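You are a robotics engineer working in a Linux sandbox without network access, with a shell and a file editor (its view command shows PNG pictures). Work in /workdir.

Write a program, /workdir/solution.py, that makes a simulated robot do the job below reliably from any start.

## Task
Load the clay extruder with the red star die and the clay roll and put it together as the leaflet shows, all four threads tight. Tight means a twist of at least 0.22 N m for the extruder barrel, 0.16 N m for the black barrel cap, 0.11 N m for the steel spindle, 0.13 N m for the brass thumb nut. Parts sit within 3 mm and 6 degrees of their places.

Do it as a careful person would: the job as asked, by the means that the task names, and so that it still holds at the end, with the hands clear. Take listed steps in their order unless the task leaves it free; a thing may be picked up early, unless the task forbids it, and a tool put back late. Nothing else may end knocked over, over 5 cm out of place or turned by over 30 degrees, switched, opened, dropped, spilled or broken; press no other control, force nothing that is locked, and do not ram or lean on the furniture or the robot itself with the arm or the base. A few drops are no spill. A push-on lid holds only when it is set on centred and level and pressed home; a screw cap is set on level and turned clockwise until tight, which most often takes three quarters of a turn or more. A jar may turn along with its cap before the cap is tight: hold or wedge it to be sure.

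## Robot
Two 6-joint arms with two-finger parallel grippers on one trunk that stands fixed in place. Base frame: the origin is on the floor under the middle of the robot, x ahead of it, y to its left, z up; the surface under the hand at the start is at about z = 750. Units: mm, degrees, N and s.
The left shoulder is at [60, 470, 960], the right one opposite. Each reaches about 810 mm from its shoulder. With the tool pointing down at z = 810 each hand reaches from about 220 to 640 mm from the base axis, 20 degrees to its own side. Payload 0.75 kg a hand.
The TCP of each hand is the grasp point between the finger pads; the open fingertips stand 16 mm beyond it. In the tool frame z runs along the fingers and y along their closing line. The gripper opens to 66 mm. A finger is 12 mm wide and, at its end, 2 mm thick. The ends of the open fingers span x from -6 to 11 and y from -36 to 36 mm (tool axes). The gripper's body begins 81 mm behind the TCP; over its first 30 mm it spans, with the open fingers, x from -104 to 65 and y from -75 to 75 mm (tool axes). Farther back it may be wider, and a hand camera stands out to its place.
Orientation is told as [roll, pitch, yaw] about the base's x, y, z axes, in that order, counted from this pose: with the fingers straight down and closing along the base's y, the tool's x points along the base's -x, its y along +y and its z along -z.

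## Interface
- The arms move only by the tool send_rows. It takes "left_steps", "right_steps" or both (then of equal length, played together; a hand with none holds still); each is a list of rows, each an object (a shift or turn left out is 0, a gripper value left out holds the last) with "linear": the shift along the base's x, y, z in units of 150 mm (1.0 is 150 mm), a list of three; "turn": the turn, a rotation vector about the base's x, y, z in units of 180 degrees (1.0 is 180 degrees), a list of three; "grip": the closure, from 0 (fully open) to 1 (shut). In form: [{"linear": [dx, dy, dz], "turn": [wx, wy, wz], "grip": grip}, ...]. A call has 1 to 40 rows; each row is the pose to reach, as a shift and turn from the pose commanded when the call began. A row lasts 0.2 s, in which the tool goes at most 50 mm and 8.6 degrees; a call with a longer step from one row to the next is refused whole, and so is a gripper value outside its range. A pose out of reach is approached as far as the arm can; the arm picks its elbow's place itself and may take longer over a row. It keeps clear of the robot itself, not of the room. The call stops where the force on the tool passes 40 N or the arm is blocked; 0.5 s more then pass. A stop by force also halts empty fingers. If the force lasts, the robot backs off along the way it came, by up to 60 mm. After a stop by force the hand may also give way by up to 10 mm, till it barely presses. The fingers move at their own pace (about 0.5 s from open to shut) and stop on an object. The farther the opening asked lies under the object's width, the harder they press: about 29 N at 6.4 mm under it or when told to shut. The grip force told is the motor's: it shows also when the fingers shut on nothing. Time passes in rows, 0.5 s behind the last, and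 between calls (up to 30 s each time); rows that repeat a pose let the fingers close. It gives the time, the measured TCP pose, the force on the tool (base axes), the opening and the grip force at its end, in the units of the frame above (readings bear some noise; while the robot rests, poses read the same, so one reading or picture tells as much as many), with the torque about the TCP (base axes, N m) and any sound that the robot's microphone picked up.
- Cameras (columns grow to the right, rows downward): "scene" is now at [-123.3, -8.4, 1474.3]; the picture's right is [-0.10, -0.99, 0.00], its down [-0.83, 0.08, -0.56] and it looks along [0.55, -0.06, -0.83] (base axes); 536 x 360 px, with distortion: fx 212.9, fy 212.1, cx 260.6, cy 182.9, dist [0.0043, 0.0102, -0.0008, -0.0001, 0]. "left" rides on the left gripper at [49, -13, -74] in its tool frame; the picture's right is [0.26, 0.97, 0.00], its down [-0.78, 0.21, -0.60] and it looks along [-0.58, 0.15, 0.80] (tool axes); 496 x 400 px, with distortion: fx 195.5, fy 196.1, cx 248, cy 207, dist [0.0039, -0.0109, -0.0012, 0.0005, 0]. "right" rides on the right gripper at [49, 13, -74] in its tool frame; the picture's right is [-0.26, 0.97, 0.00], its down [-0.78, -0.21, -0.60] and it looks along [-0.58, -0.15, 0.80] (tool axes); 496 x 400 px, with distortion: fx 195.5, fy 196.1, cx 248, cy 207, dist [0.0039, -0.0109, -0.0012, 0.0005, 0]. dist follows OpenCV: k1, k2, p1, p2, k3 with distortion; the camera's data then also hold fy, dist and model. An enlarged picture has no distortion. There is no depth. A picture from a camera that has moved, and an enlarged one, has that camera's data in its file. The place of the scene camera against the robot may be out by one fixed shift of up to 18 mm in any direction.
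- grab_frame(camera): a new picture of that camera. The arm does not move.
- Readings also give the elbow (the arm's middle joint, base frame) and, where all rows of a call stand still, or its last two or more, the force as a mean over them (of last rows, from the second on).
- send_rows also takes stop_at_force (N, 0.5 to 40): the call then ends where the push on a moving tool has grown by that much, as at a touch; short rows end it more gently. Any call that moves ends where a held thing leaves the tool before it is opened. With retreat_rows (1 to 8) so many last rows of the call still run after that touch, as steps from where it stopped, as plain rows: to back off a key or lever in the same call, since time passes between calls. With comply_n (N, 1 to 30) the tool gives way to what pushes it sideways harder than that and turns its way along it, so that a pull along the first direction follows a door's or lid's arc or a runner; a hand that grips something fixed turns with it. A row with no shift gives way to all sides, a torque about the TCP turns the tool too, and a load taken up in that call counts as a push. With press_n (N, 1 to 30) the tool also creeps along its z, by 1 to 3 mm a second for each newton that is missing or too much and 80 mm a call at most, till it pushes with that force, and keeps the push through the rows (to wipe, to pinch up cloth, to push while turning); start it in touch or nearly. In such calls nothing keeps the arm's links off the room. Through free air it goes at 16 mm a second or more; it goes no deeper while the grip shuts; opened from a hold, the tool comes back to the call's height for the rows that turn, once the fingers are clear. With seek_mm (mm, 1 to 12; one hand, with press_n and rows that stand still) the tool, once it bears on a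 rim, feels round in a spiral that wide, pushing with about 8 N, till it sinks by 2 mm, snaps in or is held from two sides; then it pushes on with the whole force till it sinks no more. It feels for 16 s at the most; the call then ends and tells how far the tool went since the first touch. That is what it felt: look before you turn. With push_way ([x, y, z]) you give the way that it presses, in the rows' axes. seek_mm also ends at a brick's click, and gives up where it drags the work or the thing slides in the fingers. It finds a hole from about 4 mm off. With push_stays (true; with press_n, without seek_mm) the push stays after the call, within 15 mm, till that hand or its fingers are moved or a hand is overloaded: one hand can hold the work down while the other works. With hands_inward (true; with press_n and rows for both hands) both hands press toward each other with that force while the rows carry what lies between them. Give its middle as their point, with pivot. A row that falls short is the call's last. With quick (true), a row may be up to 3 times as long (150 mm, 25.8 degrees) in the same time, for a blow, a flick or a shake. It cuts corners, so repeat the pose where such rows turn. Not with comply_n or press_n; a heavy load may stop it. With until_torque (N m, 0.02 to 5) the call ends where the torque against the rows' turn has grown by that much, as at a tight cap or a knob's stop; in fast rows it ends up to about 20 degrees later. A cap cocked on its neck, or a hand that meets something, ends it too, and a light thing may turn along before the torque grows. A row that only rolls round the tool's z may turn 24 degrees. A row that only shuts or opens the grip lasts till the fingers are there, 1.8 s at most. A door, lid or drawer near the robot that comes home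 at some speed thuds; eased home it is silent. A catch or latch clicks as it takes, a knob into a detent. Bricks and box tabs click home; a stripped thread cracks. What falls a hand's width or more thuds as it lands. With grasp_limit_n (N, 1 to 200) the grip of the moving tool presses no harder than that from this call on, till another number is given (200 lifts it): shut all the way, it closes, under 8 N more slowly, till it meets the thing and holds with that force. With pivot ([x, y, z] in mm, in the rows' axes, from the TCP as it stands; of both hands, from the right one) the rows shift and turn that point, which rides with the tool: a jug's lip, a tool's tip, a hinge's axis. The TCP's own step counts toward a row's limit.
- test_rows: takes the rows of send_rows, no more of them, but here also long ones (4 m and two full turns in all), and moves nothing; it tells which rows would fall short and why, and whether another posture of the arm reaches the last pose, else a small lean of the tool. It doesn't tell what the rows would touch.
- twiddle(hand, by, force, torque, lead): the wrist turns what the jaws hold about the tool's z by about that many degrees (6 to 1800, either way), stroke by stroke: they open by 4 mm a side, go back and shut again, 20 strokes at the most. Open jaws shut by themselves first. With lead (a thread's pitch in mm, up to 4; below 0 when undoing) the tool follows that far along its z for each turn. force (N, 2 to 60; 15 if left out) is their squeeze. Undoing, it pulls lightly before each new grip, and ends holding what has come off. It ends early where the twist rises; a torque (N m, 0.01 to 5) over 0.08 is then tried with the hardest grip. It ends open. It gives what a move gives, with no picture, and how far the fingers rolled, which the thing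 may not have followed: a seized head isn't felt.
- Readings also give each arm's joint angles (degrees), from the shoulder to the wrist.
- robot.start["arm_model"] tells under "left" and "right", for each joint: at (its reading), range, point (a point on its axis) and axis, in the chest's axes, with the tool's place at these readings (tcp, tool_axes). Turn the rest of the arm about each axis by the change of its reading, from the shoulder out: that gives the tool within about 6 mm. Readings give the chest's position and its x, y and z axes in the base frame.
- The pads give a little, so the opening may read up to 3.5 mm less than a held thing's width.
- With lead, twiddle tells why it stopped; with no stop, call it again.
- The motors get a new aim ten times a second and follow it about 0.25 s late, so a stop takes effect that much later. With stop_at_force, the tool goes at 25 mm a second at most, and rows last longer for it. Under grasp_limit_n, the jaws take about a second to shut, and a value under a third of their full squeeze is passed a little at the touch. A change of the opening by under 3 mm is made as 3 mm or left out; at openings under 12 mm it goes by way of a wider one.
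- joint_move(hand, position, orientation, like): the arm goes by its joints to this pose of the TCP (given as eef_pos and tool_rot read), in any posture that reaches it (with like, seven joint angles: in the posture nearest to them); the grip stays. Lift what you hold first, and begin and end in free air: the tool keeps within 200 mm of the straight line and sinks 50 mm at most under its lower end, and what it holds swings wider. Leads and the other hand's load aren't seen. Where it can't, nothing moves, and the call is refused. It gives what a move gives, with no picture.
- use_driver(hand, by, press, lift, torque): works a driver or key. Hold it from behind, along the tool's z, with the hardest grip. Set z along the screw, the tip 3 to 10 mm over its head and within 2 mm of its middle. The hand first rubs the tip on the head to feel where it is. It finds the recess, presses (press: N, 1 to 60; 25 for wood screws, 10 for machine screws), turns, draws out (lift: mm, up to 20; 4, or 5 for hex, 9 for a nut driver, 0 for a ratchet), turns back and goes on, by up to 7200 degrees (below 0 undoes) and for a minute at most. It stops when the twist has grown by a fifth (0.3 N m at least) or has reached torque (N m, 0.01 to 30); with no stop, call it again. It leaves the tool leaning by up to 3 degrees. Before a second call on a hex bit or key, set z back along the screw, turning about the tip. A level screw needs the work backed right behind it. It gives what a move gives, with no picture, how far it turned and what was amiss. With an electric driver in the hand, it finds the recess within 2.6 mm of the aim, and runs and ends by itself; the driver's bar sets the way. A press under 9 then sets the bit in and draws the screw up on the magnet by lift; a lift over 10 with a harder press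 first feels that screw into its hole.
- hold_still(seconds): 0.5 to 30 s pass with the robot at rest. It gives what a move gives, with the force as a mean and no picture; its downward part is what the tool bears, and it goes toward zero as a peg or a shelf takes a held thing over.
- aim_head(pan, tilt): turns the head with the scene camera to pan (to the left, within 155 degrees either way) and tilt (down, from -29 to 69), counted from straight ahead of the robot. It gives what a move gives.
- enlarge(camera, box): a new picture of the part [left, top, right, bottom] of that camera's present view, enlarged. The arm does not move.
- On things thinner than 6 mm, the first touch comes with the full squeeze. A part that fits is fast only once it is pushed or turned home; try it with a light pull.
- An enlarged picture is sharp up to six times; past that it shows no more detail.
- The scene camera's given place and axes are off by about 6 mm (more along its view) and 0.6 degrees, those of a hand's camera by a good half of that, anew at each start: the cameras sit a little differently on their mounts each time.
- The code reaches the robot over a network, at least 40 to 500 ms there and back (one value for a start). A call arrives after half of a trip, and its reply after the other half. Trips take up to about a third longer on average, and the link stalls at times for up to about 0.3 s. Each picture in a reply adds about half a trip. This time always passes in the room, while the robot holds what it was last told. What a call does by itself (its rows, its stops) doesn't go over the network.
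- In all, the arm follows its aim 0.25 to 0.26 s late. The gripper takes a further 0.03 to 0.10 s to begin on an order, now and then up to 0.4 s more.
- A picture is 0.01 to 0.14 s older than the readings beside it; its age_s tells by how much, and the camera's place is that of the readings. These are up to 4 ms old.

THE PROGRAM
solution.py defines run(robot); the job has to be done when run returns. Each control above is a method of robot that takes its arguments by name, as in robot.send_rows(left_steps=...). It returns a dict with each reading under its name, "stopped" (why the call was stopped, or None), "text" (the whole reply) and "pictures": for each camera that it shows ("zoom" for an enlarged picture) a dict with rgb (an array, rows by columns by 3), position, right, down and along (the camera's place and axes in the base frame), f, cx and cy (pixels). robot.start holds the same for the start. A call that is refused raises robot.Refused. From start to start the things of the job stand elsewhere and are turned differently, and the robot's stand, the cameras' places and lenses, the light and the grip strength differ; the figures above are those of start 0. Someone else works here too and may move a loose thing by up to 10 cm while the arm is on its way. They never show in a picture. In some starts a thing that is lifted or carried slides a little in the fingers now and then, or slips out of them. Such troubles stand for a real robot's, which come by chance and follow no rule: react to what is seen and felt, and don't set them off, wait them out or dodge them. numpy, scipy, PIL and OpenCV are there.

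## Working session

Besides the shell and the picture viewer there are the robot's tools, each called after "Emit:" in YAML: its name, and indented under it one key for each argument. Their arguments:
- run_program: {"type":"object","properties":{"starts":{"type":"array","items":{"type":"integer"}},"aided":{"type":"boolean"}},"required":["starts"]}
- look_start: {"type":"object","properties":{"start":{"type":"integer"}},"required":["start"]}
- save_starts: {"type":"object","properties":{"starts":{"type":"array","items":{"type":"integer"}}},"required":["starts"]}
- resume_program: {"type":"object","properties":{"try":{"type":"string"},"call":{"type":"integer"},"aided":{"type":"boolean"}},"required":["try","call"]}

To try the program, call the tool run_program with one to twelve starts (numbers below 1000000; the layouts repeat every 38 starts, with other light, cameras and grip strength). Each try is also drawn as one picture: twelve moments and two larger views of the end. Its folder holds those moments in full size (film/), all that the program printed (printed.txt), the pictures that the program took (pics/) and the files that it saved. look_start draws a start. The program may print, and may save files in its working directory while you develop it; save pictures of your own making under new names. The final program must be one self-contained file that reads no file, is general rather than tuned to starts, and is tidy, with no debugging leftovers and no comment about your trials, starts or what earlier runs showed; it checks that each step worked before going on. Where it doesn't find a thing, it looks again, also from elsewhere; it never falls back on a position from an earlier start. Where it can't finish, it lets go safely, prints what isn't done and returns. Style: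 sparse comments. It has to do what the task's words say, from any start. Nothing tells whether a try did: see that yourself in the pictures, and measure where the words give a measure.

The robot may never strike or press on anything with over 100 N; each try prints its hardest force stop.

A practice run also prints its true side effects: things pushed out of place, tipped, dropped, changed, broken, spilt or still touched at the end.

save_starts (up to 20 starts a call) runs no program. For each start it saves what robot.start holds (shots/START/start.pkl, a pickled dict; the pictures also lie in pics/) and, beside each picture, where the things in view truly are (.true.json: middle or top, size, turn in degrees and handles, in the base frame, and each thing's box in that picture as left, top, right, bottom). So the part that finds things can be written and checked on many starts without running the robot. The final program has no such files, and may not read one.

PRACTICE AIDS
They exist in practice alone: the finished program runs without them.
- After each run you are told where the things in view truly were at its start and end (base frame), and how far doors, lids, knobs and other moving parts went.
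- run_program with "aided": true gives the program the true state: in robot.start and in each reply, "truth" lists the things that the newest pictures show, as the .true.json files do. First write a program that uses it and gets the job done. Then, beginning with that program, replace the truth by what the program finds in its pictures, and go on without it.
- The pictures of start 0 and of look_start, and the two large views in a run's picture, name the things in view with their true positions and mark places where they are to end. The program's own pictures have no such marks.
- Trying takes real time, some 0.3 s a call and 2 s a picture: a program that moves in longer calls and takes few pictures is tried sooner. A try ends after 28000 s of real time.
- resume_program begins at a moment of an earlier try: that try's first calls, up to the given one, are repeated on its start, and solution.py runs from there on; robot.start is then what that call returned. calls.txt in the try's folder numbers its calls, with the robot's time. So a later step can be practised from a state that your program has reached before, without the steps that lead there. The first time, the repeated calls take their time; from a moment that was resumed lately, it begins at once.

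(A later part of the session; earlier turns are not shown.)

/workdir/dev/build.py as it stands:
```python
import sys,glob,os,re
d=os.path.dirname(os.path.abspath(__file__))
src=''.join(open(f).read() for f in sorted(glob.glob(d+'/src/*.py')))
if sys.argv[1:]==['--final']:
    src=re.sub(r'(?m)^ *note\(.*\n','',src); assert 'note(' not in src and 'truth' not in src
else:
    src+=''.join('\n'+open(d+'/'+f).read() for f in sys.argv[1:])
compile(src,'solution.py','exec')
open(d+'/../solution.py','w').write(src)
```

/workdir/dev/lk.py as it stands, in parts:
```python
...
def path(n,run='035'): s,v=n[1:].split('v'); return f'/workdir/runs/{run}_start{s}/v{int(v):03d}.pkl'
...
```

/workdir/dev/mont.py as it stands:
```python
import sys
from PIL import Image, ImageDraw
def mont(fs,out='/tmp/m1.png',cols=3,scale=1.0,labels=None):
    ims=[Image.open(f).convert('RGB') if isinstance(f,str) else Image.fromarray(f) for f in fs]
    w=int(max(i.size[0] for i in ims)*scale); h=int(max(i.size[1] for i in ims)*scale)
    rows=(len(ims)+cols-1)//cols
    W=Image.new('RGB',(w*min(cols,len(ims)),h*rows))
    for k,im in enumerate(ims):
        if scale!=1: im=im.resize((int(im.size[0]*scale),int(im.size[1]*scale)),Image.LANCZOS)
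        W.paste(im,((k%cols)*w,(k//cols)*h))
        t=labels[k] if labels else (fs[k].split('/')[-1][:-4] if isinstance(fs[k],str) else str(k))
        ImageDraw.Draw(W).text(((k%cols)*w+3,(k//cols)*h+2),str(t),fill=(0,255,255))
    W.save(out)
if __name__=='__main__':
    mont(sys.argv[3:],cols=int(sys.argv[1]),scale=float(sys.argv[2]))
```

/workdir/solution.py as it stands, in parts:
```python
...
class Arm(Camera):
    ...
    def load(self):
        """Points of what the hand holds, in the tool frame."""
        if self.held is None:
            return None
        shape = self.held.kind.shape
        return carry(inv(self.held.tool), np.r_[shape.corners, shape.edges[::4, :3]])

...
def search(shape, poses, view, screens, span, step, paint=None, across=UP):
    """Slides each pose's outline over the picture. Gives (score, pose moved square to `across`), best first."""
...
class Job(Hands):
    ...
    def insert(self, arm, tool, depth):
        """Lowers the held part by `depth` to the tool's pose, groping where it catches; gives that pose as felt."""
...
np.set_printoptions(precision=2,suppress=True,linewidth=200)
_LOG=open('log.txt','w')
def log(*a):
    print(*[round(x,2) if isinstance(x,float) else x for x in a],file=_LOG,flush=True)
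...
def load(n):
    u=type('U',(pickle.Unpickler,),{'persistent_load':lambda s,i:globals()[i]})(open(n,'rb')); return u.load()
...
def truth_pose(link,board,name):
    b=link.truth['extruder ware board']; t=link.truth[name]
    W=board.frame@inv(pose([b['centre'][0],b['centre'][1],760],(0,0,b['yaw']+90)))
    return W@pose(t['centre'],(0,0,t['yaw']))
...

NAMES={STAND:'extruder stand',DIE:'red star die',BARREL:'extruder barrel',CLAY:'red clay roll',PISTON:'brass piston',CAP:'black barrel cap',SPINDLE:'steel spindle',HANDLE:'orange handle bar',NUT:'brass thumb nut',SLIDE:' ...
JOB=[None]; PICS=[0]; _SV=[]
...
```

```bash
cd /workdir/runs/067_start301; ls v07* v08[0-1]* | grep jpg | tr '\n' ' '; cd /workdir/dev; python3 mont.py 3 1.3 ../runs/067_start301/v07[2378]_*.jpg ../runs/067_start301/v079_*.jpg ../runs/067_start301/v037_*.jpg; for s in 35 339 377; do awk '/plan handle bar/,/lift/' ../runs/067_start$s/log.txt | cut -c1-220; awk '/plan thumb nut/,/lift/' ../runs/067_start$s/log.txt | cut -c1-220; done
```

```text
v070_bar.jpg v071_survey.jpg v072_bar.jpg v073_bar.jpg v074_survey.jpg v075_survey.jpg v076_survey.jpg v077_bar.jpg v078_bar.jpg v079_bar.jpg v080_spindle.jpg v081_spindle.jpg 638|971 plan handle bar 10.31 6.49 left 34 [ 7.31  0.   18.12] None
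642|988 look v70 handle bar 0.71 [ 1.5 -2.  -0.1] [-0.4 -0.   0.1]
642|988 look v70 handle bar 0.73 wide [ 0.3  0.4 -6.8]
644|992    settle [-0.35 -2.13 -1.32] [ 0.17  0.98 -0.4   0.49 -0.76 -0.72] [-0.    1.   -0.54  0.63 -0.45 -1.1 ] [-0.03 -0.    0.02 -0.07 -0.02  0.02]
646|994    settle [-1.12  0.04 -2.07] [ 0.26  0.    0.9   0.68 -1.61 -0.76] [ 0.18  0.01  0.58  0.39 -1.4  -0.44] [ 0.03 -0.01  0.06 -0.11 -0.11  0.13]
647|995    settle [-1.32  0.44 -1.12] [ 0.08  0.    0.32  0.42 -0.21 -0.46] [ 0.01 -0.    0.35  0.09 -0.13 -0.08] [ 0.05 -0.01  0.16 -0.02 -0.17  0.04]
648|996    settle [-0.55 -1.08 -0.05] [ 0.    0.    0.    0.79 -0.02 -0.86] [ 0.04 -0.02  0.07  0.87 -0.07 -1.17] [ 0.07 -0.01  0.15  0.08 -0.2  -0.08]
649|997 shut 20.9 20.6
650|1000 lift 2.07
705|1041 plan thumb nut 13.16 5.17 left -40 [-5.84  0.   19.91] None
709|1058 look v81 thumb nut 0.96 [ 0.5 -0.2 -0. ] [-0.1 -0.   0.2]
709|1058 chamfer 0.0146991415 [94.61 69.06 88.9 ]
711|1061    settle [-2.32  0.14 -1.27] [ 0.2   0.    0.97  0.28 -1.18 -0.26] [ 0.17 -0.06  0.94 -0.02 -1.41 -0.01] [ 0.   -0.    0.    0.   -0.01  0.  ]
712|1062    settle [-1.27 -0.37 -0.32] [ 0.    0.    0.    0.34  0.36 -0.22] [ 0.01  0.03 -0.07 -0.05  0.28 -0.09] [ 0.01 -0.    0.01  0.09  0.06 -0.07]
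714|1065    settle [-0.27  0.06 -2.39] [ 0.03  0.    0.77  0.32 -1.21 -0.35] [-0.12 -0.09  0.41  0.6  -0.56 -0.57] [ 0.01 -0.    0.01  0.21  0.09 -0.11]
715|1066    settle [-0.7   0.61 -2.14] [ 0.15  0.    0.52 -0.23 -0.83  0.15] [ 0.07 -0.23  0.34 -0.08 -0.46 -0.01] [ 0.01 -0.    0.12  0.13 -0.11 -0.05]
716|1067    settle [-0.61  0.63 -2.1 ] [-0.    0.84 -0.8  -0.25  0.8   0.35] [-0.01  0.13 -0.22 -0.04  0.27 -0.  ] [ 0.03 -0.    0.18  0.08 -0.22 -0.  ]
717|1068    settle [-0.62  0.61 -2.09] [ 0.11  0.    0.56 -0.1  -0.82  0.13] [ 0.03 -0.13  0.25  0.1  -0.35  0.05] [ 0.03  0.21  0.    0.02 -0.06  0.1 ]
718|1069    settle [-0.59  0.83 -2.04] [-0.01  0.84 -0.83 -0.3   0.88  0.3 ] [-0.02  0.35 -0.68 -0.21  0.75  0.21] [ 0.06  0.21  0.1  -0.04 -0.2   0.13]
719|1070 shut 25.5 19.7
720|1073 lift 4.03
605|873 plan handle bar 10.13 6.59 left 34 [ 7.31  0.   18.12] None
609|886 look v68 handle bar 0.88 [0.5 0.  0.3] [ 0.4  0.  -1.1]
611|889    settle [-1.52 -1.99 -0.77] [ 0.44  0.    0.   -0.65 -0.65  1.25] [ 0.14  0.03 -0.06 -0.05 -0.56  0.45] [-0.02 -0.    0.04 -0.04 -0.04  0.01]
612|890    settle [-2.06 -0.4  -0.84] [ 0.    0.    0.    0.63  0.46 -0.42] [ 0.01 -0.04  0.03  0.16  0.65 -0.25] [ 0.07 -0.    0.04 -0.22 -0.07  0.25]
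614|892    settle [-1.67 -1.63 -2.5 ] [ 0.25  0.53 -0.06  0.6  -0.62 -0.56] [ 0.05  0.13  0.01  0.61 -0.27 -0.57] [ 0.07 -0.    0.04 -0.07 -0.13  0.2 ]
615|893    settle [-1.26 -0.61 -2.13] [ 0.38  0.    0.81  0.44 -1.64 -0.38] [ 0.31 -0.13  0.59  0.67 -1.6  -0.43] [ 0.13  0.12  0.04 -0.08 -0.23  0.2 ]
616|894    settle [-1.15  1.21 -1.92] [-0.13  0.5  -0.54 -0.41  1.11  0.16] [-0.08  0.41 -0.73 -0.41  1.24 -0.01] [ 0.15  0.12  0.1  -0.15 -0.24  0.21]
617|896    settle [ 0.12  1.22 -1.19] [ 0.    0.    0.   -0.84  0.17  1.  ] [ 0.06 -0.   -0.11 -0.64  0.12  0.77] [ 0.13  0.15  0.16 -0.14 -0.28  0.26]
618|896    settle [ 0.23  1.01 -1.14] [ 0.    0.    0.   -0.73  0.12  0.78] [ 0.05 -0.03 -0.01 -0.33 -0.02  0.18] [ 0.13  0.15  0.16 -0.2  -0.27  0.33]
619|898 shut 20.7 32.8
620|900 lift 4.77
676|939 plan thumb nut 12.09 5.24 left -40 [-5.84  0.   19.91] None
680|951 look v78 thumb nut 0.98 [ 0.1 -0.1  0. ] [-0.3 -0.2 -0.4]
680|951 chamfer 0.020040253 [95.58 70.   89.96]
682|954    settle [-2.3  -1.52 -1.29] [ 0.26  0.    1.02  0.61 -1.54 -0.58] [ 0.09  0.    0.76  0.16 -1.41 -0.58] [0.   0.   0.   0.01 0.09 0.  ]
683|955    settle [-2.3  -1.29 -0.43] [ 0.    0.    0.    0.78  0.54 -0.1 ] [0.01 0.02 0.   0.27 0.32 0.  ] [0.05 0.   0.08 0.14 0.05 0.  ]
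684|956    settle [-1.06 -1.12 -0.56] [ 0.    0.    0.    0.49  0.19 -0.1 ] [-0.01 -0.01 -0.    0.21  0.41 -0.05] [ 0.05  0.    0.08  0.3   0.12 -0.03]
686|958    settle [ 0.37 -0.92 -1.68] [ 0.34  0.    0.   -0.72 -0.81  0.13] [ 0.11 -0.06 -0.03 -0.29 -0.24 -0.29] [ 0.05  0.    0.08  0.38  0.06 -0.03]
687|959    settle [ 0.01 -0.5  -1.58] [ 0.06  0.    0.46  0.19 -0.89 -0.12] [ 0.06 -0.19  0.31 -0.02 -0.37  0.03] [ 0.12  0.    0.08  0.25 -0.11  0.1 ]
688|960    settle [ 0.21 -0.48 -1.54] [ 0.03  0.    0.45  0.24 -0.87 -0.21] [-0.03 -0.12  0.31  0.21 -0.33 -0.36] [ 0.12  0.    0.13  0.31 -0.27  0.06]
689|962    settle [ 0.27 -0.47 -1.43] [ 0.07  0.    0.34  0.06 -0.76  0.09] [ 0.06 -0.31  0.57  0.19 -0.7  -0.05] [ 0.12  0.    0.17  0.32 -0.43  0.1 ]
690|963    settle [ 0.63 -0.14 -1.38] [-0.1   1.08 -1.46 -0.24  1.39  0.38] [-0.    0.52 -1.01 -0.29  1.08  0.36] [ 0.12  0.    0.1   0.28 -0.45  0.1 ]
691|964 shut 25.5 33.2
692|966 lift 3.16
609|1015 plan handle bar 11.9 7.69 left 34 [ 7.31  0.   18.12] None
613|1034 look v67 handle bar 0.72 [ 1.5 -0.5  0.4] [-0.1  0.2 -0.1]
613|1034 look v67 handle bar 0.94 wide [-0.7  0.3 -9. ]
616|1038 look v68 handle bar 0.88 [ 0.  -2.2 -0.1] [ 0.4 -0.  -0.6]
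618|1041    settle [-0.81 -2.   -1.28] [ 0.2   0.9  -0.37  0.45 -0.61 -0.41] [ 0.02  0.57 -0.17  0.42 -0.44 -0.5 ] [-0.01 -0.    0.02 -0.04 -0.05  0.01]
619|1042    settle [-1.2  -1.27 -0.44] [ 0.    0.    0.    0.86  0.1  -0.66] [-0.01 -0.06  0.12  0.66 -0.09 -0.96] [ 0.04  0.1  -0.04 -0.03 -0.1   0.04]
621|1045    settle [-1.63 -0.55 -2.77] [ 0.45  0.    1.02  0.39 -1.98 -0.34] [ 0.32 -0.24  0.68  0.46 -1.69 -0.25] [ 0.04  0.1  -0.04  0.03 -0.04  0.13]
622|1046    settle [-1.73  1.18 -2.8 ] [-0.05  0.66 -0.53 -0.29  0.97  0.09] [ 0.02  0.34 -0.44 -0.31  1.02 -0.  ] [ 0.08  0.1   0.06  0.01 -0.13  0.1 ]
623|1047    settle [ 0.55  0.6  -1.61] [ 0.08  0.    0.56  0.22 -1.01 -0.07] [ 0.08  0.    0.05 -0.1  -0.28  0.28] [ 0.06  0.19  0.04  0.02 -0.14  0.1 ]
624|1048    settle [ 0.46  0.94 -1.45] [ 0.    0.    0.5   0.29 -0.72 -0.32] [ 0.02 -0.16  0.53  0.82 -0.72 -0.64] [ 0.06  0.19  0.19  0.11 -0.36  0.1 ]
625|1050    settle [ 0.51  1.02 -1.41] [ 0.04  0.    0.34 -0.28 -0.52  0.07] [ 0.13 -0.07  0.2  -0.31 -0.46 -0.02] [ 0.06  0.19  0.18 -0.05 -0.36  0.2 ]
626|1051 shut 20.6 29.1
627|1054 lift 4.38
686|1104 plan thumb nut 13.87 5.24 left -40 [-5.84  0.   19.91] None
690|1122 look v80 thumb nut 0.94 [ 0.2  0.  -0. ] [-1.  -0.3  0. ]
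690|1122 chamfer 0.01680244 [96.61 72.66 93.02]
692|1126    settle [-0.94 -0.82 -1.3 ] [ 0.09  0.    0.95  0.57 -1.45 -0.68] [-0.02  0.08  0.69  0.23 -1.32 -0.74] [ 0.    0.    0.   -0.03 -0.03  0.  ]
693|1127    settle [-1.52 -0.88 -0.41] [0.   0.   0.   0.53 0.37 0.02] [ 0.01  0.03 -0.    0.27  0.31 -0.01] [ 0.03  0.    0.08  0.08 -0.07  0.02]
695|1130    settle [-0.19 -0.86 -1.65] [ 0.08  0.    0.5   0.29 -0.98 -0.42] [-0.01 -0.2   0.46  0.25 -0.58 -0.55] [ 0.03  0.    0.08  0.15 -0.05  0.02]
696|1131    settle [-0.22 -0.63 -1.48] [ 0.11  0.    0.38  0.09 -0.79  0.04] [ 0.08 -0.26  0.4  -0.02 -0.54  0.03] [ 0.06  0.    0.1   0.17 -0.17  0.06]
697|1132    settle [-0.12 -0.5  -1.45] [-0.04  0.91 -1.07  0.02  0.99  0.22] [-0.07  0.76 -1.41 -0.13  1.45  0.51] [ 0.07  0.    0.09  0.2  -0.24  0.06]
698|1133    settle [-0.77  0.35 -1.69] [ 0.05  0.    0.56  0.15 -0.74 -0.3 ] [-0.01 -0.2   0.42  0.17 -0.48 -0.28] [ 0.08  0.05  0.19  0.2  -0.38 -0.02]
699|1134    settle [-0.72  0.37 -1.58] [ 0.33  0.    0.   -0.9  -0.34  0.65] [ 0.22 -0.2   0.08 -0.59 -0.36  0.18] [ 0.1   0.05  0.23  0.19 -0.46 -0.03]
700|1136 shut 25.5 28.9
701|1139 lift 1.83
```

View /tmp/m1.png

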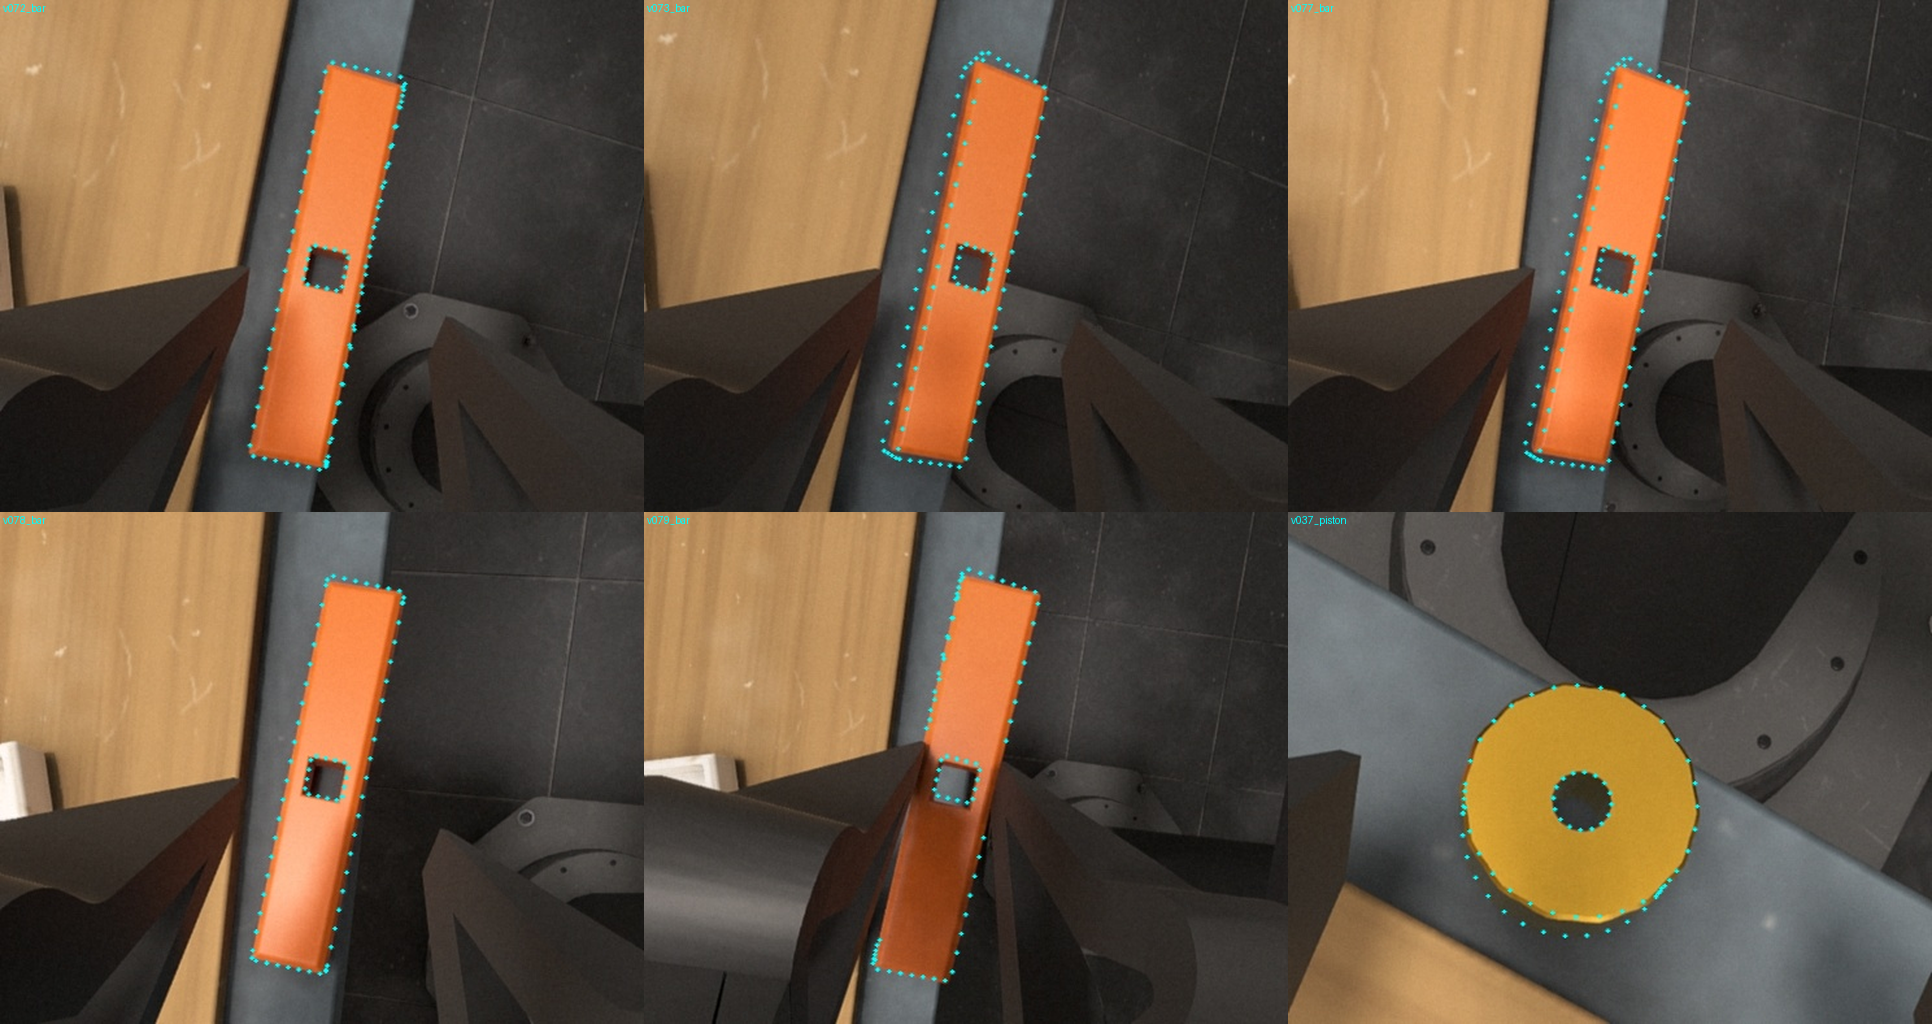

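```bash
cd /workdir/runs; grep -l "plan [a-z ]* inf " */log.txt | tail -20; cd /workdir/dev; cat > /tmp/sc.py <<'E'
import sys,glob,re
sys.path.insert(0,'/workdir/dev')
exec(open('/workdir/solution.py').read().replace("open('log.txt','w')","open('/dev/null','w')"))
import os
for d in sorted(glob.glob('/workdir/runs/0[56]*/log.txt')):
    t=open(d).read()
    if not re.search(r'plan [a-z ]* inf ',t): continue
    D=os.path.dirname(d); out=[]
    for f in sorted(glob.glob(D+'/s[0-9]*.pkl')):
        try: s=load(f)
        except Exception as e: continue
        tr=s[6]
        if tr and 'orange handle bar' in tr:
            h=tr['orange handle bar']; b=tr['extruder ware board']['centre']
            v=(round(h['centre'][0]-b[0]),round(h['centre'][1]-b[1]),h['centre'][2],h['yaw'],h['tilt'])
            if not out or out[-1]!=v: out.append(v)
    print(D[-12:],re.findall(r'plan [a-z ]* inf ',t),out[:6])
E
python3 /tmp/sc.py
```

```text
054_start27/log.txt
054_start58/log.txt
054_start65/log.txt
055_start27/log.txt
056_start103/log.txt
060_start179/log.txt
067_start301/log.txt
/054_start27 ['plan handle bar inf '] [(-171, -163, 760.0, 90.0, 34), (-181, -162, 756.0, 85.0, 0), (-50, -316, 766.0, 0.0, 0), (37, -359, 766.0, 0.0, 0)]
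/054_start58 ['plan handle bar inf '] [(-28, -308, 766.0, -67.0, 0), (-171, -304, 756.0, -90.0, 0), (-175, -303, 756.0, -90.0, 0), (-190, -303, 756.0, -90.0, 0)]
/054_start65 ['plan handle bar inf '] [(-171, -163, 760.0, 90.0, 34), (-186, -162, 756.0, 83.0, 0), (-51, -316, 766.0, 0.0, 0)]
/055_start27 ['plan handle bar inf ', 'plan catch slide inf ', 'plan catch slide inf ', 'plan catch slide inf ', 'plan catch slide inf ', 'plan catch slide inf ', 'plan catch slide inf ', 'plan catch slide inf '] [(-171, -163, 760.0, 90.0, 34), (-171, -163, 760.0, 90.0, 32), (-171, -163, 760.0, 90.0, 31), (-175, -162, 756.0, 90.0, 0), (-176, -163, 756.0, 90.0, 0), (-186, -162, 756.0, 85.0, 0)]
056_start103 ['plan handle bar inf '] [(-171, -163, 760.0, 90.0, 34), (-171, -163, 760.0, 90.0, 31), (-171, -163, 760.0, 90.0, 30), (-174, -162, 756.0, 90.0, 0), (-175, -162, 756.0, 90.0, 0), (-187, -161, 756.0, 84.0, 0)]
060_start179 ['plan handle bar inf '] [(-171, -163, 760.0, 90.0, 34), (-171, -163, 760.0, 90.0, 31), (-171, -163, 760.0, 90.0, 30), (-174, -162, 756.0, 90.0, 0), (-175, -162, 756.0, 90.0, 0), (-187, -161, 756.0, 83.0, 0)]
067_start301 ['plan handle bar inf '] [(-184, -113, 756.0, -90.0, 0), (-173, -115, 756.0, -91.0, 0), (-186, -114, 756.0, -96.0, 0), (60, 0, 979.0, -56.0, 0), (60, 0, 979.0, -52.0, 0), (61, -1, 979.0, -52.0, 0)]
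```

```bash
cd /workdir/dev; cp -r src src_v16; python3 build.py --final; awk 'length>120' ../solution.py | wc -l; md5sum ../solution.py; cp ../solution.py final_v16.py
```

```text
0
65377383a8d65fb375e7adcc692e795f  ../solution.py
```

Emit:
run_program:
  starts: [406,407,408,409,410,411,412,413,414,415,416,417]
  aided: false

```text
start 406: the program ran to its end; ended at 1324 s after 736 calls; force stops 0; side effects: none; picture: runs/068_start406/film.png
truly, at the start (base frame, mm): extruder stand middle [500.0, 30.0, 797.0], turned -90.0 degrees; red star die middle [452.0, 147.0, 769.0], turned 158.0 degrees; red clay roll middle [477.0, 331.0, 788.0], turned 173.0 degrees; brass piston middle [281.0, 151.0, 772.0], turned -81.0 degrees; orange handle bar middle [378.0, -217.0, 766.0], turned -155.0 degrees; white catch slide middle [351.0, 269.0, 768.0], turned -96.0 degrees; extruder barrel middle [459.0, 233.0, 783.0], turned 172.0 degrees; black barrel cap middle [502.0, -116.0, 780.0], turned 102.0 degrees; steel spindle middle [567.0, -326.0, 775.0], turned -170.0 degrees; brass thumb nut middle [263.0, -155.0, 756.0], turned 178.0 degrees; blue round die middle [345.0, 190.0, 769.0], turned -90.0 degrees; yellow square die middle [345.0, 340.0, 769.0], turned -90.0 degrees; extruder ware board middle [440.0, 30.0, 763.0], turned -90.0 degrees; extruder leaflet middle [712.0, -24.0, 883.0], turned -89.0 degrees
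truly, at the end (base frame, mm): extruder stand middle [501.0, 29.0, 797.0], turned -90.0 degrees; red star die middle [501.0, 29.0, 835.0], turned 155.0 degrees; red clay roll middle [501.0, 29.0, 872.0], turned -85.0 degrees; orange handle bar middle [501.0, 29.0, 979.0], turned -140.0 degrees; white catch slide middle [486.0, 28.0, 780.0], turned 89.0 degrees; extruder barrel middle [501.0, 29.0, 868.0], turned 141.0 degrees; black barrel cap middle [501.0, 29.0, 923.0], turned 47.0 degrees; steel spindle middle [501.0, 29.0, 960.0], turned -144.0 degrees; brass thumb nut middle [501.0, 29.0, 991.0], turned 35.0 degrees; yellow square die middle [346.0, 340.0, 769.0], turned -90.0 degrees; blue round die middle [345.0, 190.0, 769.0], turned -90.0 degrees
The extruder is loaded and put together.

start 407: the program ran to its end; ended at 1389 s after 897 calls; force stops 0; side effects: none; picture: runs/068_start407/film.png
truly, at the start (base frame, mm): extruder stand middle [559.0, 0.0, 797.0], turned 89.0 degrees; red star die middle [364.0, 227.0, 769.0], turned -1.0 degrees; red clay roll middle [566.0, 258.0, 788.0], turned -162.0 degrees; brass piston middle [505.0, 329.0, 772.0], turned -150.0 degrees; orange handle bar middle [314.0, -149.0, 760.0], turned 90.0 degrees; white catch slide middle [348.0, 5.0, 768.0], turned 85.0 degrees; extruder barrel middle [402.0, -108.0, 783.0], turned 5.0 degrees; black barrel cap middle [532.0, -128.0, 780.0], turned -54.0 degrees; steel spindle middle [644.0, -301.0, 775.0], turned 14.0 degrees; brass thumb nut middle [329.0, -241.0, 766.0], turned 92.0 degrees; blue round die middle [389.0, 174.0, 769.0], turned -90.0 degrees; extruder ware board middle [485.0, 14.0, 763.0], turned -90.0 degrees;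 yellow square die middle [389.0, 324.0, 769.0], turned -90.0 degrees
truly, at the end (base frame, mm): extruder stand middle [563.0, -2.0, 797.0], turned 89.0 degrees; red clay roll middle [563.0, -2.0, 872.0], turned -100.0 degrees; brass piston middle [564.0, -2.0, 912.0], turned 78.0 degrees; orange handle bar middle [564.0, -2.0, 979.0], turned -96.0 degrees; white catch slide middle [578.0, -1.0, 780.0], turned 90.0 degrees; extruder barrel middle [563.0, -2.0, 868.0], turned -115.0 degrees; black barrel cap middle [563.0, -2.0, 923.0], turned -114.0 degrees; steel spindle middle [563.0, -2.0, 960.0], turned -97.0 degrees; brass thumb nut middle [563.0, -2.0, 991.0], turned 76.0 degrees; yellow square die middle [390.0, 323.0, 769.0], turned -90.0 degrees; blue round die middle [391.0, 173.0, 769.0], turned -90.0 degrees
Setback: the handle bar cannot be put in place as it is held.
The extruder is loaded and put together.

start 408: the program ran to its end; ended at 1409 s after 814 calls; force stops 0; side effects: none; picture: runs/068_start408/film.png
truly, at the start (base frame, mm): extruder stand middle [550.0, -20.0, 797.0], turned -90.0 degrees; red star die middle [616.0, 159.0, 769.0], turned -50.0 degrees; red clay roll middle [374.0, 84.0, 788.0], turned 84.0 degrees; brass piston middle [415.0, 229.0, 772.0], turned -5.0 degrees; orange handle bar middle [496.0, -317.0, 766.0], turned 146.0 degrees; white catch slide middle [354.0, -52.0, 768.0], turned 44.0 degrees; extruder barrel middle [546.0, 134.0, 783.0], turned -11.0 degrees; black barrel cap middle [667.0, -349.0, 776.0], turned -110.0 degrees; steel spindle middle [345.0, -257.0, 775.0], turned 16.0 degrees; brass thumb nut middle [595.0, -344.0, 766.0], turned 179.0 degrees; blue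 round die middle [395.0, 140.0, 769.0], turned -90.0 degrees; yellow square die middle [395.0, 290.0, 769.0], turned -90.0 degrees; extruder ware board middle [490.0, -20.0, 763.0], turned -90.0 degrees
truly, at the end (base frame, mm): extruder stand middle [555.0, -18.0, 797.0], turned -90.0 degrees; red star die middle [555.0, -18.0, 835.0], turned -21.0 degrees; red clay roll middle [554.0, -17.0, 872.0], turned 21.0 degrees; brass piston middle [554.0, -18.0, 912.0], turned -65.0 degrees; orange handle bar middle [555.0, -17.0, 979.0], turned -123.0 degrees; white catch slide middle [540.0, -17.0, 780.0], turned -90.0 degrees; extruder barrel middle [555.0, -18.0, 868.0], turned 142.0 degrees; black barrel cap middle [555.0, -18.0, 923.0], turned -75.0 degrees; steel spindle middle [555.0, -18.0, 960.0], turned 57.0 degrees; brass thumb nut middle [555.0, -18.0, 991.0], turned 126.0 degrees; yellow square die middle [396.0, 291.0, 769.0], turned -90.0 degrees; blue round die middle [396.0, 141.0, 769.0], turned -90.0 degrees
Setback: the left arm: stopped (left hand): the held thing left the tool; the commanded pose is now the measured one.
Setback: the spindle is not where it was.
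The extruder is loaded and put together.

start 409: the program ran to its end; ended at 1254 s after 789 calls; force stops 0; side effects: none; picture: runs/068_start409/film.png
truly, at the start (base frame, mm): extruder stand middle [500.0, 80.0, 797.0], turned -90.0 degrees; red star die middle [429.0, 343.0, 769.0], turned 73.0 degrees; red clay roll middle [540.0, 362.0, 788.0], turned -11.0 degrees; brass piston middle [462.0, 423.0, 772.0], turned -2.0 degrees; orange handle bar middle [300.0, -116.0, 766.0], turned 50.0 degrees; white catch slide middle [366.0, 21.0, 768.0], turned 18.0 degrees; extruder barrel middle [499.0, 239.0, 783.0], turned 94.0 degrees; black barrel cap middle [625.0, -219.0, 770.0], turned -39.0 degrees; steel spindle middle [429.0, -76.0, 775.0], turned 68.0 degrees; brass thumb nut middle [355.0, 172.0, 766.0], turned 170.0 degrees; blue round die middle [345.0, 240.0, 769.0], turned -90.0 degrees; extruder ware board middle [440.0, 80.0, 763.0], turned -90.0 degrees; yellow square die middle [345.0, 390.0, 769.0], turned -90.0 degrees
truly, at the end (base frame, mm): extruder stand middle [500.0, 80.0, 797.0], turned -91.0 degrees; red star die middle [501.0, 80.0, 835.0], turned -179.0 degrees; red clay roll middle [500.0, 81.0, 872.0], turned -40.0 degrees; brass piston middle [500.0, 80.0, 912.0], turned 119.0 degrees; orange handle bar middle [500.0, 80.0, 979.0], turned 106.0 degrees; white catch slide middle [486.0, 79.0, 780.0], turned 89.0 degrees; extruder barrel middle [500.0, 80.0, 868.0], turned 171.0 degrees; black barrel cap middle [500.0, 80.0, 923.0], turned -102.0 degrees; steel spindle middle [500.0, 80.0, 960.0], turned -163.0 degrees; brass thumb nut middle [500.0, 80.0, 991.0], turned -70.0 degrees; yellow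 square die middle [345.0, 390.0, 769.0], turned -90.0 degrees; blue round die middle [345.0, 240.0, 769.0], turned -90.0 degrees
Setback: the left arm: stopped in row 8 (left hand): the held thing left the tool; the commanded pose is now the measured one.
The extruder is loaded and put together.

start 410: the program ran to its end; ended at 1325 s after 774 calls; force stops 0; side effects: none; picture: runs/068_start410/film.png
truly, at the start (base frame, mm): extruder stand middle [500.0, -70.0, 797.0], turned -90.0 degrees; red star die middle [286.0, -83.0, 769.0], turned -69.0 degrees; red clay roll middle [466.0, 263.0, 788.0], turned -57.0 degrees; brass piston middle [408.0, 42.0, 772.0], turned -86.0 degrees; orange handle bar middle [304.0, -335.0, 766.0], turned -108.0 degrees; white catch slide middle [339.0, -205.0, 768.0], turned -39.0 degrees; extruder barrel middle [471.0, 168.0, 783.0], turned -11.0 degrees; black barrel cap middle [481.0, -405.0, 780.0], turned 77.0 degrees; steel spindle middle [448.0, -283.0, 775.0], turned -26.0 degrees; brass thumb nut middle [514.0, -197.0, 766.0], turned -19.0 degrees; blue round die middle [345.0, 90.0, 769.0], turned -90.0 degrees; yellow square die middle [345.0, 240.0, 769.0], turned -90.0 degrees; extruder ware board middle [440.0, -70.0, 763.0], turned -90.0 degrees; extruder leaflet middle [716.0, -58.0, 883.0], turned -87.0 degrees
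truly, at the end (base frame, mm): extruder stand middle [501.0, -68.0, 797.0], turned -91.0 degrees; red star die middle [501.0, -68.0, 835.0], turned -88.0 degrees; red clay roll middle [502.0, -68.0, 872.0], turned -81.0 degrees; brass piston middle [501.0, -69.0, 912.0], turned -105.0 degrees; orange handle bar middle [501.0, -68.0, 979.0], turned 56.0 degrees; white catch slide middle [487.0, -67.0, 780.0], turned 90.0 degrees; extruder barrel middle [501.0, -68.0, 868.0], turned 102.0 degrees; black barrel cap middle [501.0, -68.0, 923.0], turned 103.0 degrees; steel spindle middle [501.0, -68.0, 960.0], turned -127.0 degrees; brass thumb nut middle [501.0, -68.0, 991.0], turned -101.0 degrees; yellow square die middle [346.0, 241.0, 769.0], turned -90.0 degrees
Setback: the barrel is not between the fingers.
The extruder is loaded and put together.

start 411: the program ran to its end; ended at 1848 s after 878 calls; force stops 0; side effects: none; picture: runs/068_start411/film.png
truly, at the start (base frame, mm): extruder stand middle [550.0, 30.0, 797.0], turned -90.0 degrees; red star die middle [480.0, 240.0, 769.0], turned -12.0 degrees; red clay roll middle [530.0, 269.0, 788.0], turned 0.0 degrees; brass piston middle [341.0, 303.0, 772.0], turned -108.0 degrees; orange handle bar middle [462.0, -172.0, 766.0], turned -175.0 degrees; white catch slide middle [357.0, 8.0, 768.0], turned -79.0 degrees; extruder barrel middle [550.0, 353.0, 783.0], turned -100.0 degrees; black barrel cap middle [511.0, 172.0, 780.0], turned 126.0 degrees; steel spindle middle [462.0, -275.0, 775.0], turned -27.0 degrees; brass thumb nut middle [460.0, -117.0, 766.0], turned 65.0 degrees; blue round die middle [395.0, 190.0, 769.0], turned -90.0 degrees; yellow square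 die middle [395.0, 340.0, 769.0], turned -90.0 degrees; extruder ware board middle [490.0, 30.0, 763.0], turned -90.0 degrees
truly, at the end (base frame, mm): extruder stand middle [548.0, 31.0, 797.0], turned -88.0 degrees; red star die middle [547.0, 31.0, 835.0], turned -141.0 degrees; red clay roll middle [548.0, 31.0, 872.0], turned 85.0 degrees; orange handle bar middle [548.0, 31.0, 979.0], turned -128.0 degrees; white catch slide middle [533.0, 30.0, 780.0], turned 92.0 degrees; extruder barrel middle [548.0, 31.0, 868.0], turned 98.0 degrees; black barrel cap middle [548.0, 31.0, 923.0], turned 165.0 degrees; steel spindle middle [548.0, 31.0, 960.0], turned -132.0 degrees; brass thumb nut middle [548.0, 31.0, 991.0], turned 62.0 degrees; yellow square die middle [396.0, 339.0, 769.0], turned -90.0 degrees; blue round die middle [396.0, 189.0, 769.0], turned -90.0 degrees
Setback: the left arm: stopped in row 8 (left hand): the held thing left the tool; the commanded pose is now the measured one.
Setback: the left arm: stopped in row 5 (left hand): the held thing left the tool; the commanded pose is now the measured one.
The extruder is loaded and put together.

start 412: the program ran to its end; ended at 1276 s after 869 calls; force stops 0; side effects: none; picture: runs/068_start412/film.png
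truly, at the start (base frame, mm): extruder stand middle [500.0, 80.0, 797.0], turned -90.0 degrees; red star die middle [287.0, 217.0, 769.0], turned 30.0 degrees; red clay roll middle [568.0, 192.0, 788.0], turned -33.0 degrees; brass piston middle [449.0, 270.0, 772.0], turned 96.0 degrees; orange handle bar middle [374.0, -223.0, 766.0], turned 179.0 degrees; white catch slide middle [312.0, 109.0, 768.0], turned -86.0 degrees; extruder barrel middle [567.0, 382.0, 783.0], turned 145.0 degrees; black barrel cap middle [560.0, -221.0, 780.0], turned 66.0 degrees; steel spindle middle [432.0, -151.0, 775.0], turned 13.0 degrees; brass thumb nut middle [357.0, 172.0, 766.0], turned -146.0 degrees; extruder ware board middle [440.0, 80.0, 763.0], turned -90.0 degrees; blue round die middle [345.0, 240.0, 769.0], turned -90.0 degrees; yellow square die middle [345.0, 390.0, 769.0], turned -90.0 degrees
truly, at the end (base frame, mm): extruder stand middle [500.0, 81.0, 797.0], turned -90.0 degrees; red clay roll middle [500.0, 81.0, 872.0], turned -45.0 degrees; brass piston middle [501.0, 81.0, 912.0], turned -67.0 degrees; orange handle bar middle [500.0, 81.0, 979.0], turned -9.0 degrees; white catch slide middle [486.0, 79.0, 780.0], turned -90.0 degrees; extruder barrel middle [500.0, 81.0, 868.0], turned 140.0 degrees; black barrel cap middle [500.0, 81.0, 923.0], turned 26.0 degrees; steel spindle middle [500.0, 81.0, 960.0], turned -104.0 degrees; brass thumb nut middle [500.0, 81.0, 991.0], turned -43.0 degrees; yellow square die middle [345.0, 390.0, 769.0], turned -90.0 degrees; blue round die middle [345.0, 240.0, 769.0], turned -90.0 degrees
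Setback: the fingers missed the catch slide.
The extruder is loaded and put together.

start 413: the program ran to its end; ended at 1435 s after 935 calls; force stops 0; side effects: none; picture: runs/068_start413/film.png
truly, at the start (base frame, mm): extruder stand middle [500.0, -20.0, 797.0], turned -90.0 degrees; red star die middle [537.0, 133.0, 769.0], turned 80.0 degrees; red clay roll middle [299.0, 134.0, 788.0], turned 0.0 degrees; brass piston middle [265.0, -36.0, 766.0], turned -147.0 degrees; orange handle bar middle [630.0, -284.0, 762.0], turned 22.0 degrees; white catch slide middle [345.0, -20.0, 768.0], turned 0.0 degrees; extruder barrel middle [375.0, -130.0, 783.0], turned -4.0 degrees; black barrel cap middle [440.0, -214.0, 780.0], turned -165.0 degrees; steel spindle middle [397.0, -279.0, 775.0], turned -16.0 degrees; brass thumb nut middle [487.0, -271.0, 766.0], turned 8.0 degrees; blue round die middle [345.0, 140.0, 769.0], turned -90.0 degrees; extruder ware board middle [440.0, -20.0, 763.0], turned -90.0 degrees; yellow square die middle [345.0, 290.0, 769.0], turned -90.0 degrees
truly, at the end (base frame, mm): extruder stand middle [499.0, -21.0, 797.0], turned -91.0 degrees; red star die middle [499.0, -21.0, 835.0], turned 61.0 degrees; brass piston middle [499.0, -21.0, 912.0], turned 71.0 degrees; orange handle bar middle [500.0, -21.0, 979.0], turned 34.0 degrees; white catch slide middle [485.0, -22.0, 780.0], turned 89.0 degrees; extruder barrel middle [499.0, -21.0, 868.0], turned -129.0 degrees; black barrel cap middle [499.0, -21.0, 923.0], turned -75.0 degrees; steel spindle middle [499.0, -21.0, 960.0], turned -148.0 degrees; brass thumb nut middle [499.0, -21.0, 991.0], turned -89.0 degrees; yellow square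 die middle [345.0, 290.0, 769.0], turned -90.0 degrees; blue round die middle [345.0, 140.0, 769.0], turned -90.0 degrees
Setback: the right arm: stopped in row 5 (right hand): the held thing left the tool; the commanded pose is now the measured one.
Setback: the right arm: stopped (right hand): the held thing left the tool; the commanded pose is now the measured one.
Setback: the barrel cap is not where it was.
Setback: the right arm: stopped in row 6 (right hand): the held thing left the tool; the commanded pose is now the measured one.
The extruder is loaded and put together.

start 414: the program ran to its end; ended at 1393 s after 796 calls; force stops 0; side effects: none; picture: runs/068_start414/film.png
truly, at the start (base frame, mm): extruder stand middle [550.0, -20.0, 797.0], turned -90.0 degrees; red star die middle [605.0, 233.0, 769.0], turned -101.0 degrees; red clay roll middle [565.0, 306.0, 788.0], turned -110.0 degrees; brass piston middle [510.0, 278.0, 772.0], turned 37.0 degrees; orange handle bar middle [368.0, -257.0, 766.0], turned -124.0 degrees; white catch slide middle [396.0, 36.0, 768.0], turned 158.0 degrees; extruder barrel middle [616.0, 133.0, 783.0], turned -71.0 degrees; black barrel cap middle [462.0, -264.0, 780.0], turned -177.0 degrees; steel spindle middle [515.0, -154.0, 775.0], turned -135.0 degrees; brass thumb nut middle [395.0, -108.0, 766.0], turned -162.0 degrees; extruder ware board middle [490.0, -20.0, 763.0], turned -90.0 degrees; blue round die middle [395.0, 140.0, 769.0], turned -90.0 degrees
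truly, at the end (base frame, mm): extruder stand middle [552.0, -20.0, 797.0], turned -90.0 degrees; red star die middle [552.0, -20.0, 835.0], turned -158.0 degrees; red clay roll middle [553.0, -20.0, 872.0], turned -59.0 degrees; brass piston middle [553.0, -19.0, 912.0], turned 110.0 degrees; orange handle bar middle [552.0, -19.0, 979.0], turned -126.0 degrees; white catch slide middle [538.0, -18.0, 780.0], turned 90.0 degrees; extruder barrel middle [552.0, -20.0, 868.0], turned 79.0 degrees; black barrel cap middle [552.0, -20.0, 923.0], turned 86.0 degrees; steel spindle middle [552.0, -20.0, 960.0], turned -126.0 degrees; brass thumb nut middle [552.0, -20.0, 991.0], turned 102.0 degrees; yellow square die middle [396.0, 290.0, 769.0], turned -90.0 degrees; blue round die middle [396.0, 140.0, 769.0], turned -90.0 degrees
Setback: the handle bar is not where it was.
The extruder is loaded and put together.

start 415: the program ran to its end; ended at 1569 s after 805 calls; force stops 0; side effects: none; picture: runs/068_start415/film.png
truly, at the start (base frame, mm): extruder stand middle [550.0, 30.0, 797.0], turned -90.0 degrees; red star die middle [519.0, 386.0, 769.0], turned -176.0 degrees; red clay roll middle [556.0, -128.0, 788.0], turned -97.0 degrees; brass piston middle [447.0, 238.0, 772.0], turned -140.0 degrees; orange handle bar middle [306.0, -83.0, 756.0], turned -90.0 degrees; white catch slide middle [403.0, -25.0, 768.0], turned -166.0 degrees; extruder barrel middle [320.0, 315.0, 780.0], turned -117.0 degrees; black barrel cap middle [487.0, -114.0, 780.0], turned -117.0 degrees; steel spindle middle [424.0, -279.0, 775.0], turned 24.0 degrees; brass thumb nut middle [310.0, 44.0, 756.0], turned -131.0 degrees; blue round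 die middle [395.0, 190.0, 769.0], turned -90.0 degrees; extruder ware board middle [490.0, 30.0, 763.0], turned -90.0 degrees; yellow square die middle [395.0, 340.0, 769.0], turned -90.0 degrees
truly, at the end (base frame, mm): extruder stand middle [550.0, 29.0, 797.0], turned -91.0 degrees; red star die middle [550.0, 29.0, 835.0], turned -98.0 degrees; brass piston middle [550.0, 29.0, 912.0], turned 40.0 degrees; orange handle bar middle [550.0, 29.0, 979.0], turned -52.0 degrees; white catch slide middle [536.0, 28.0, 780.0], turned -91.0 degrees; extruder barrel middle [550.0, 29.0, 868.0], turned 135.0 degrees; black barrel cap middle [550.0, 29.0, 923.0], turned -179.0 degrees; steel spindle middle [550.0, 29.0, 960.0], turned -146.0 degrees; brass thumb nut middle [550.0, 29.0, 991.0], turned -21.0 degrees; yellow square die middle [395.0, 340.0, 769.0], turned -90.0 degrees; blue round die middle [395.0, 190.0, 769.0], turned -90.0 degrees
The extruder is loaded and put together.

start 416: the program ran to its end; ended at 1615 s after 842 calls; force stops 0; side effects: none; picture: runs/068_start416/film.png
truly, at the start (base frame, mm): extruder stand middle [500.0, -70.0, 797.0], turned -90.0 degrees; red star die middle [443.0, 143.0, 769.0], turned 28.0 degrees; red clay roll middle [342.0, 22.0, 788.0], turned 174.0 degrees; brass piston middle [295.0, 87.0, 772.0], turned 171.0 degrees; orange handle bar middle [378.0, -392.0, 766.0], turned 39.0 degrees; white catch slide middle [361.0, -83.0, 768.0], turned -154.0 degrees; extruder barrel middle [506.0, 274.0, 783.0], turned -33.0 degrees; black barrel cap middle [563.0, -267.0, 780.0], turned 165.0 degrees; steel spindle middle [638.0, -260.0, 765.0], turned -90.0 degrees; brass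 thumb nut middle [469.0, -199.0, 766.0], turned -122.0 degrees; blue round die middle [345.0, 90.0, 769.0], turned -90.0 degrees; yellow square die middle [345.0, 240.0, 769.0], turned -90.0 degrees; extruder ware board middle [440.0, -70.0, 763.0], turned -90.0 degrees
truly, at the end (base frame, mm): extruder stand middle [502.0, -67.0, 797.0], turned -90.0 degrees; red star die middle [503.0, -68.0, 835.0], turned 110.0 degrees; red clay roll middle [501.0, -68.0, 872.0], turned 158.0 degrees; brass piston middle [502.0, -67.0, 912.0], turned 138.0 degrees; orange handle bar middle [503.0, -67.0, 979.0], turned -106.0 degrees; white catch slide middle [487.0, -67.0, 780.0], turned 91.0 degrees; extruder barrel middle [502.0, -67.0, 868.0], turned 52.0 degrees; black barrel cap middle [502.0, -67.0, 923.0], turned 107.0 degrees; steel spindle middle [502.0, -67.0, 960.0], turned -106.0 degrees; brass thumb nut middle [502.0, -67.0, 991.0], turned 139.0 degrees; yellow square die middle [346.0, 241.0, 769.0], turned -90.0 degrees
Setback: the spindle cannot be put in place as it is held.
The extruder is loaded and put together.

start 417: the program ran to its end; ended at 1594 s after 912 calls; force stops 0; side effects: none; picture: runs/068_start417/film.png
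truly, at the start (base frame, mm): extruder stand middle [527.0, 7.0, 797.0], turned -95.0 degrees; red star die middle [331.0, 87.0, 769.0], turned 81.0 degrees; red clay roll middle [286.0, 233.0, 788.0], turned -106.0 degrees; brass piston middle [474.0, 285.0, 772.0], turned 167.0 degrees; orange handle bar middle [304.0, -227.0, 766.0], turned -137.0 degrees; white catch slide middle [401.0, -154.0, 768.0], turned -2.0 degrees; extruder barrel middle [459.0, 159.0, 783.0], turned 86.0 degrees; black barrel cap middle [503.0, -356.0, 780.0], turned -172.0 degrees; steel spindle middle [321.0, -109.0, 775.0], turned 10.0 degrees; brass thumb nut middle [676.0, -256.0, 756.0], turned -41.0 degrees; extruder ware board middle [440.0, -20.0, 763.0], turned -90.0 degrees; blue round die middle [345.0, 140.0, 769.0], turned -90.0 degrees; yellow square die middle [345.0, 290.0, 769.0], turned -90.0 degrees
truly, at the end (base frame, mm): extruder stand middle [529.0, 6.0, 797.0], turned -95.0 degrees; red star die middle [529.0, 6.0, 835.0], turned -176.0 degrees; brass piston middle [528.0, 6.0, 912.0], turned -45.0 degrees; orange handle bar middle [529.0, 6.0, 979.0], turned 32.0 degrees; white catch slide middle [515.0, 9.0, 780.0], turned -95.0 degrees; extruder barrel middle [529.0, 6.0, 868.0], turned 149.0 degrees; black barrel cap middle [529.0, 6.0, 923.0], turned 116.0 degrees; steel spindle middle [529.0, 6.0, 960.0], turned -144.0 degrees; brass thumb nut middle [529.0, 6.0, 991.0], turned -58.0 degrees; yellow square die middle [346.0, 290.0, 769.0], turned -90.0 degrees; blue round die middle [346.0, 140.0, 769.0], turned -90.0 degrees
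Setback: the red star die is not where it was.
Setback: the handle bar cannot be put in place as it is held.
Setback: the left arm: stopped in row 8 (left hand): the held thing left the tool; the commanded pose is now the measured one.
The extruder is loaded and put together.
```

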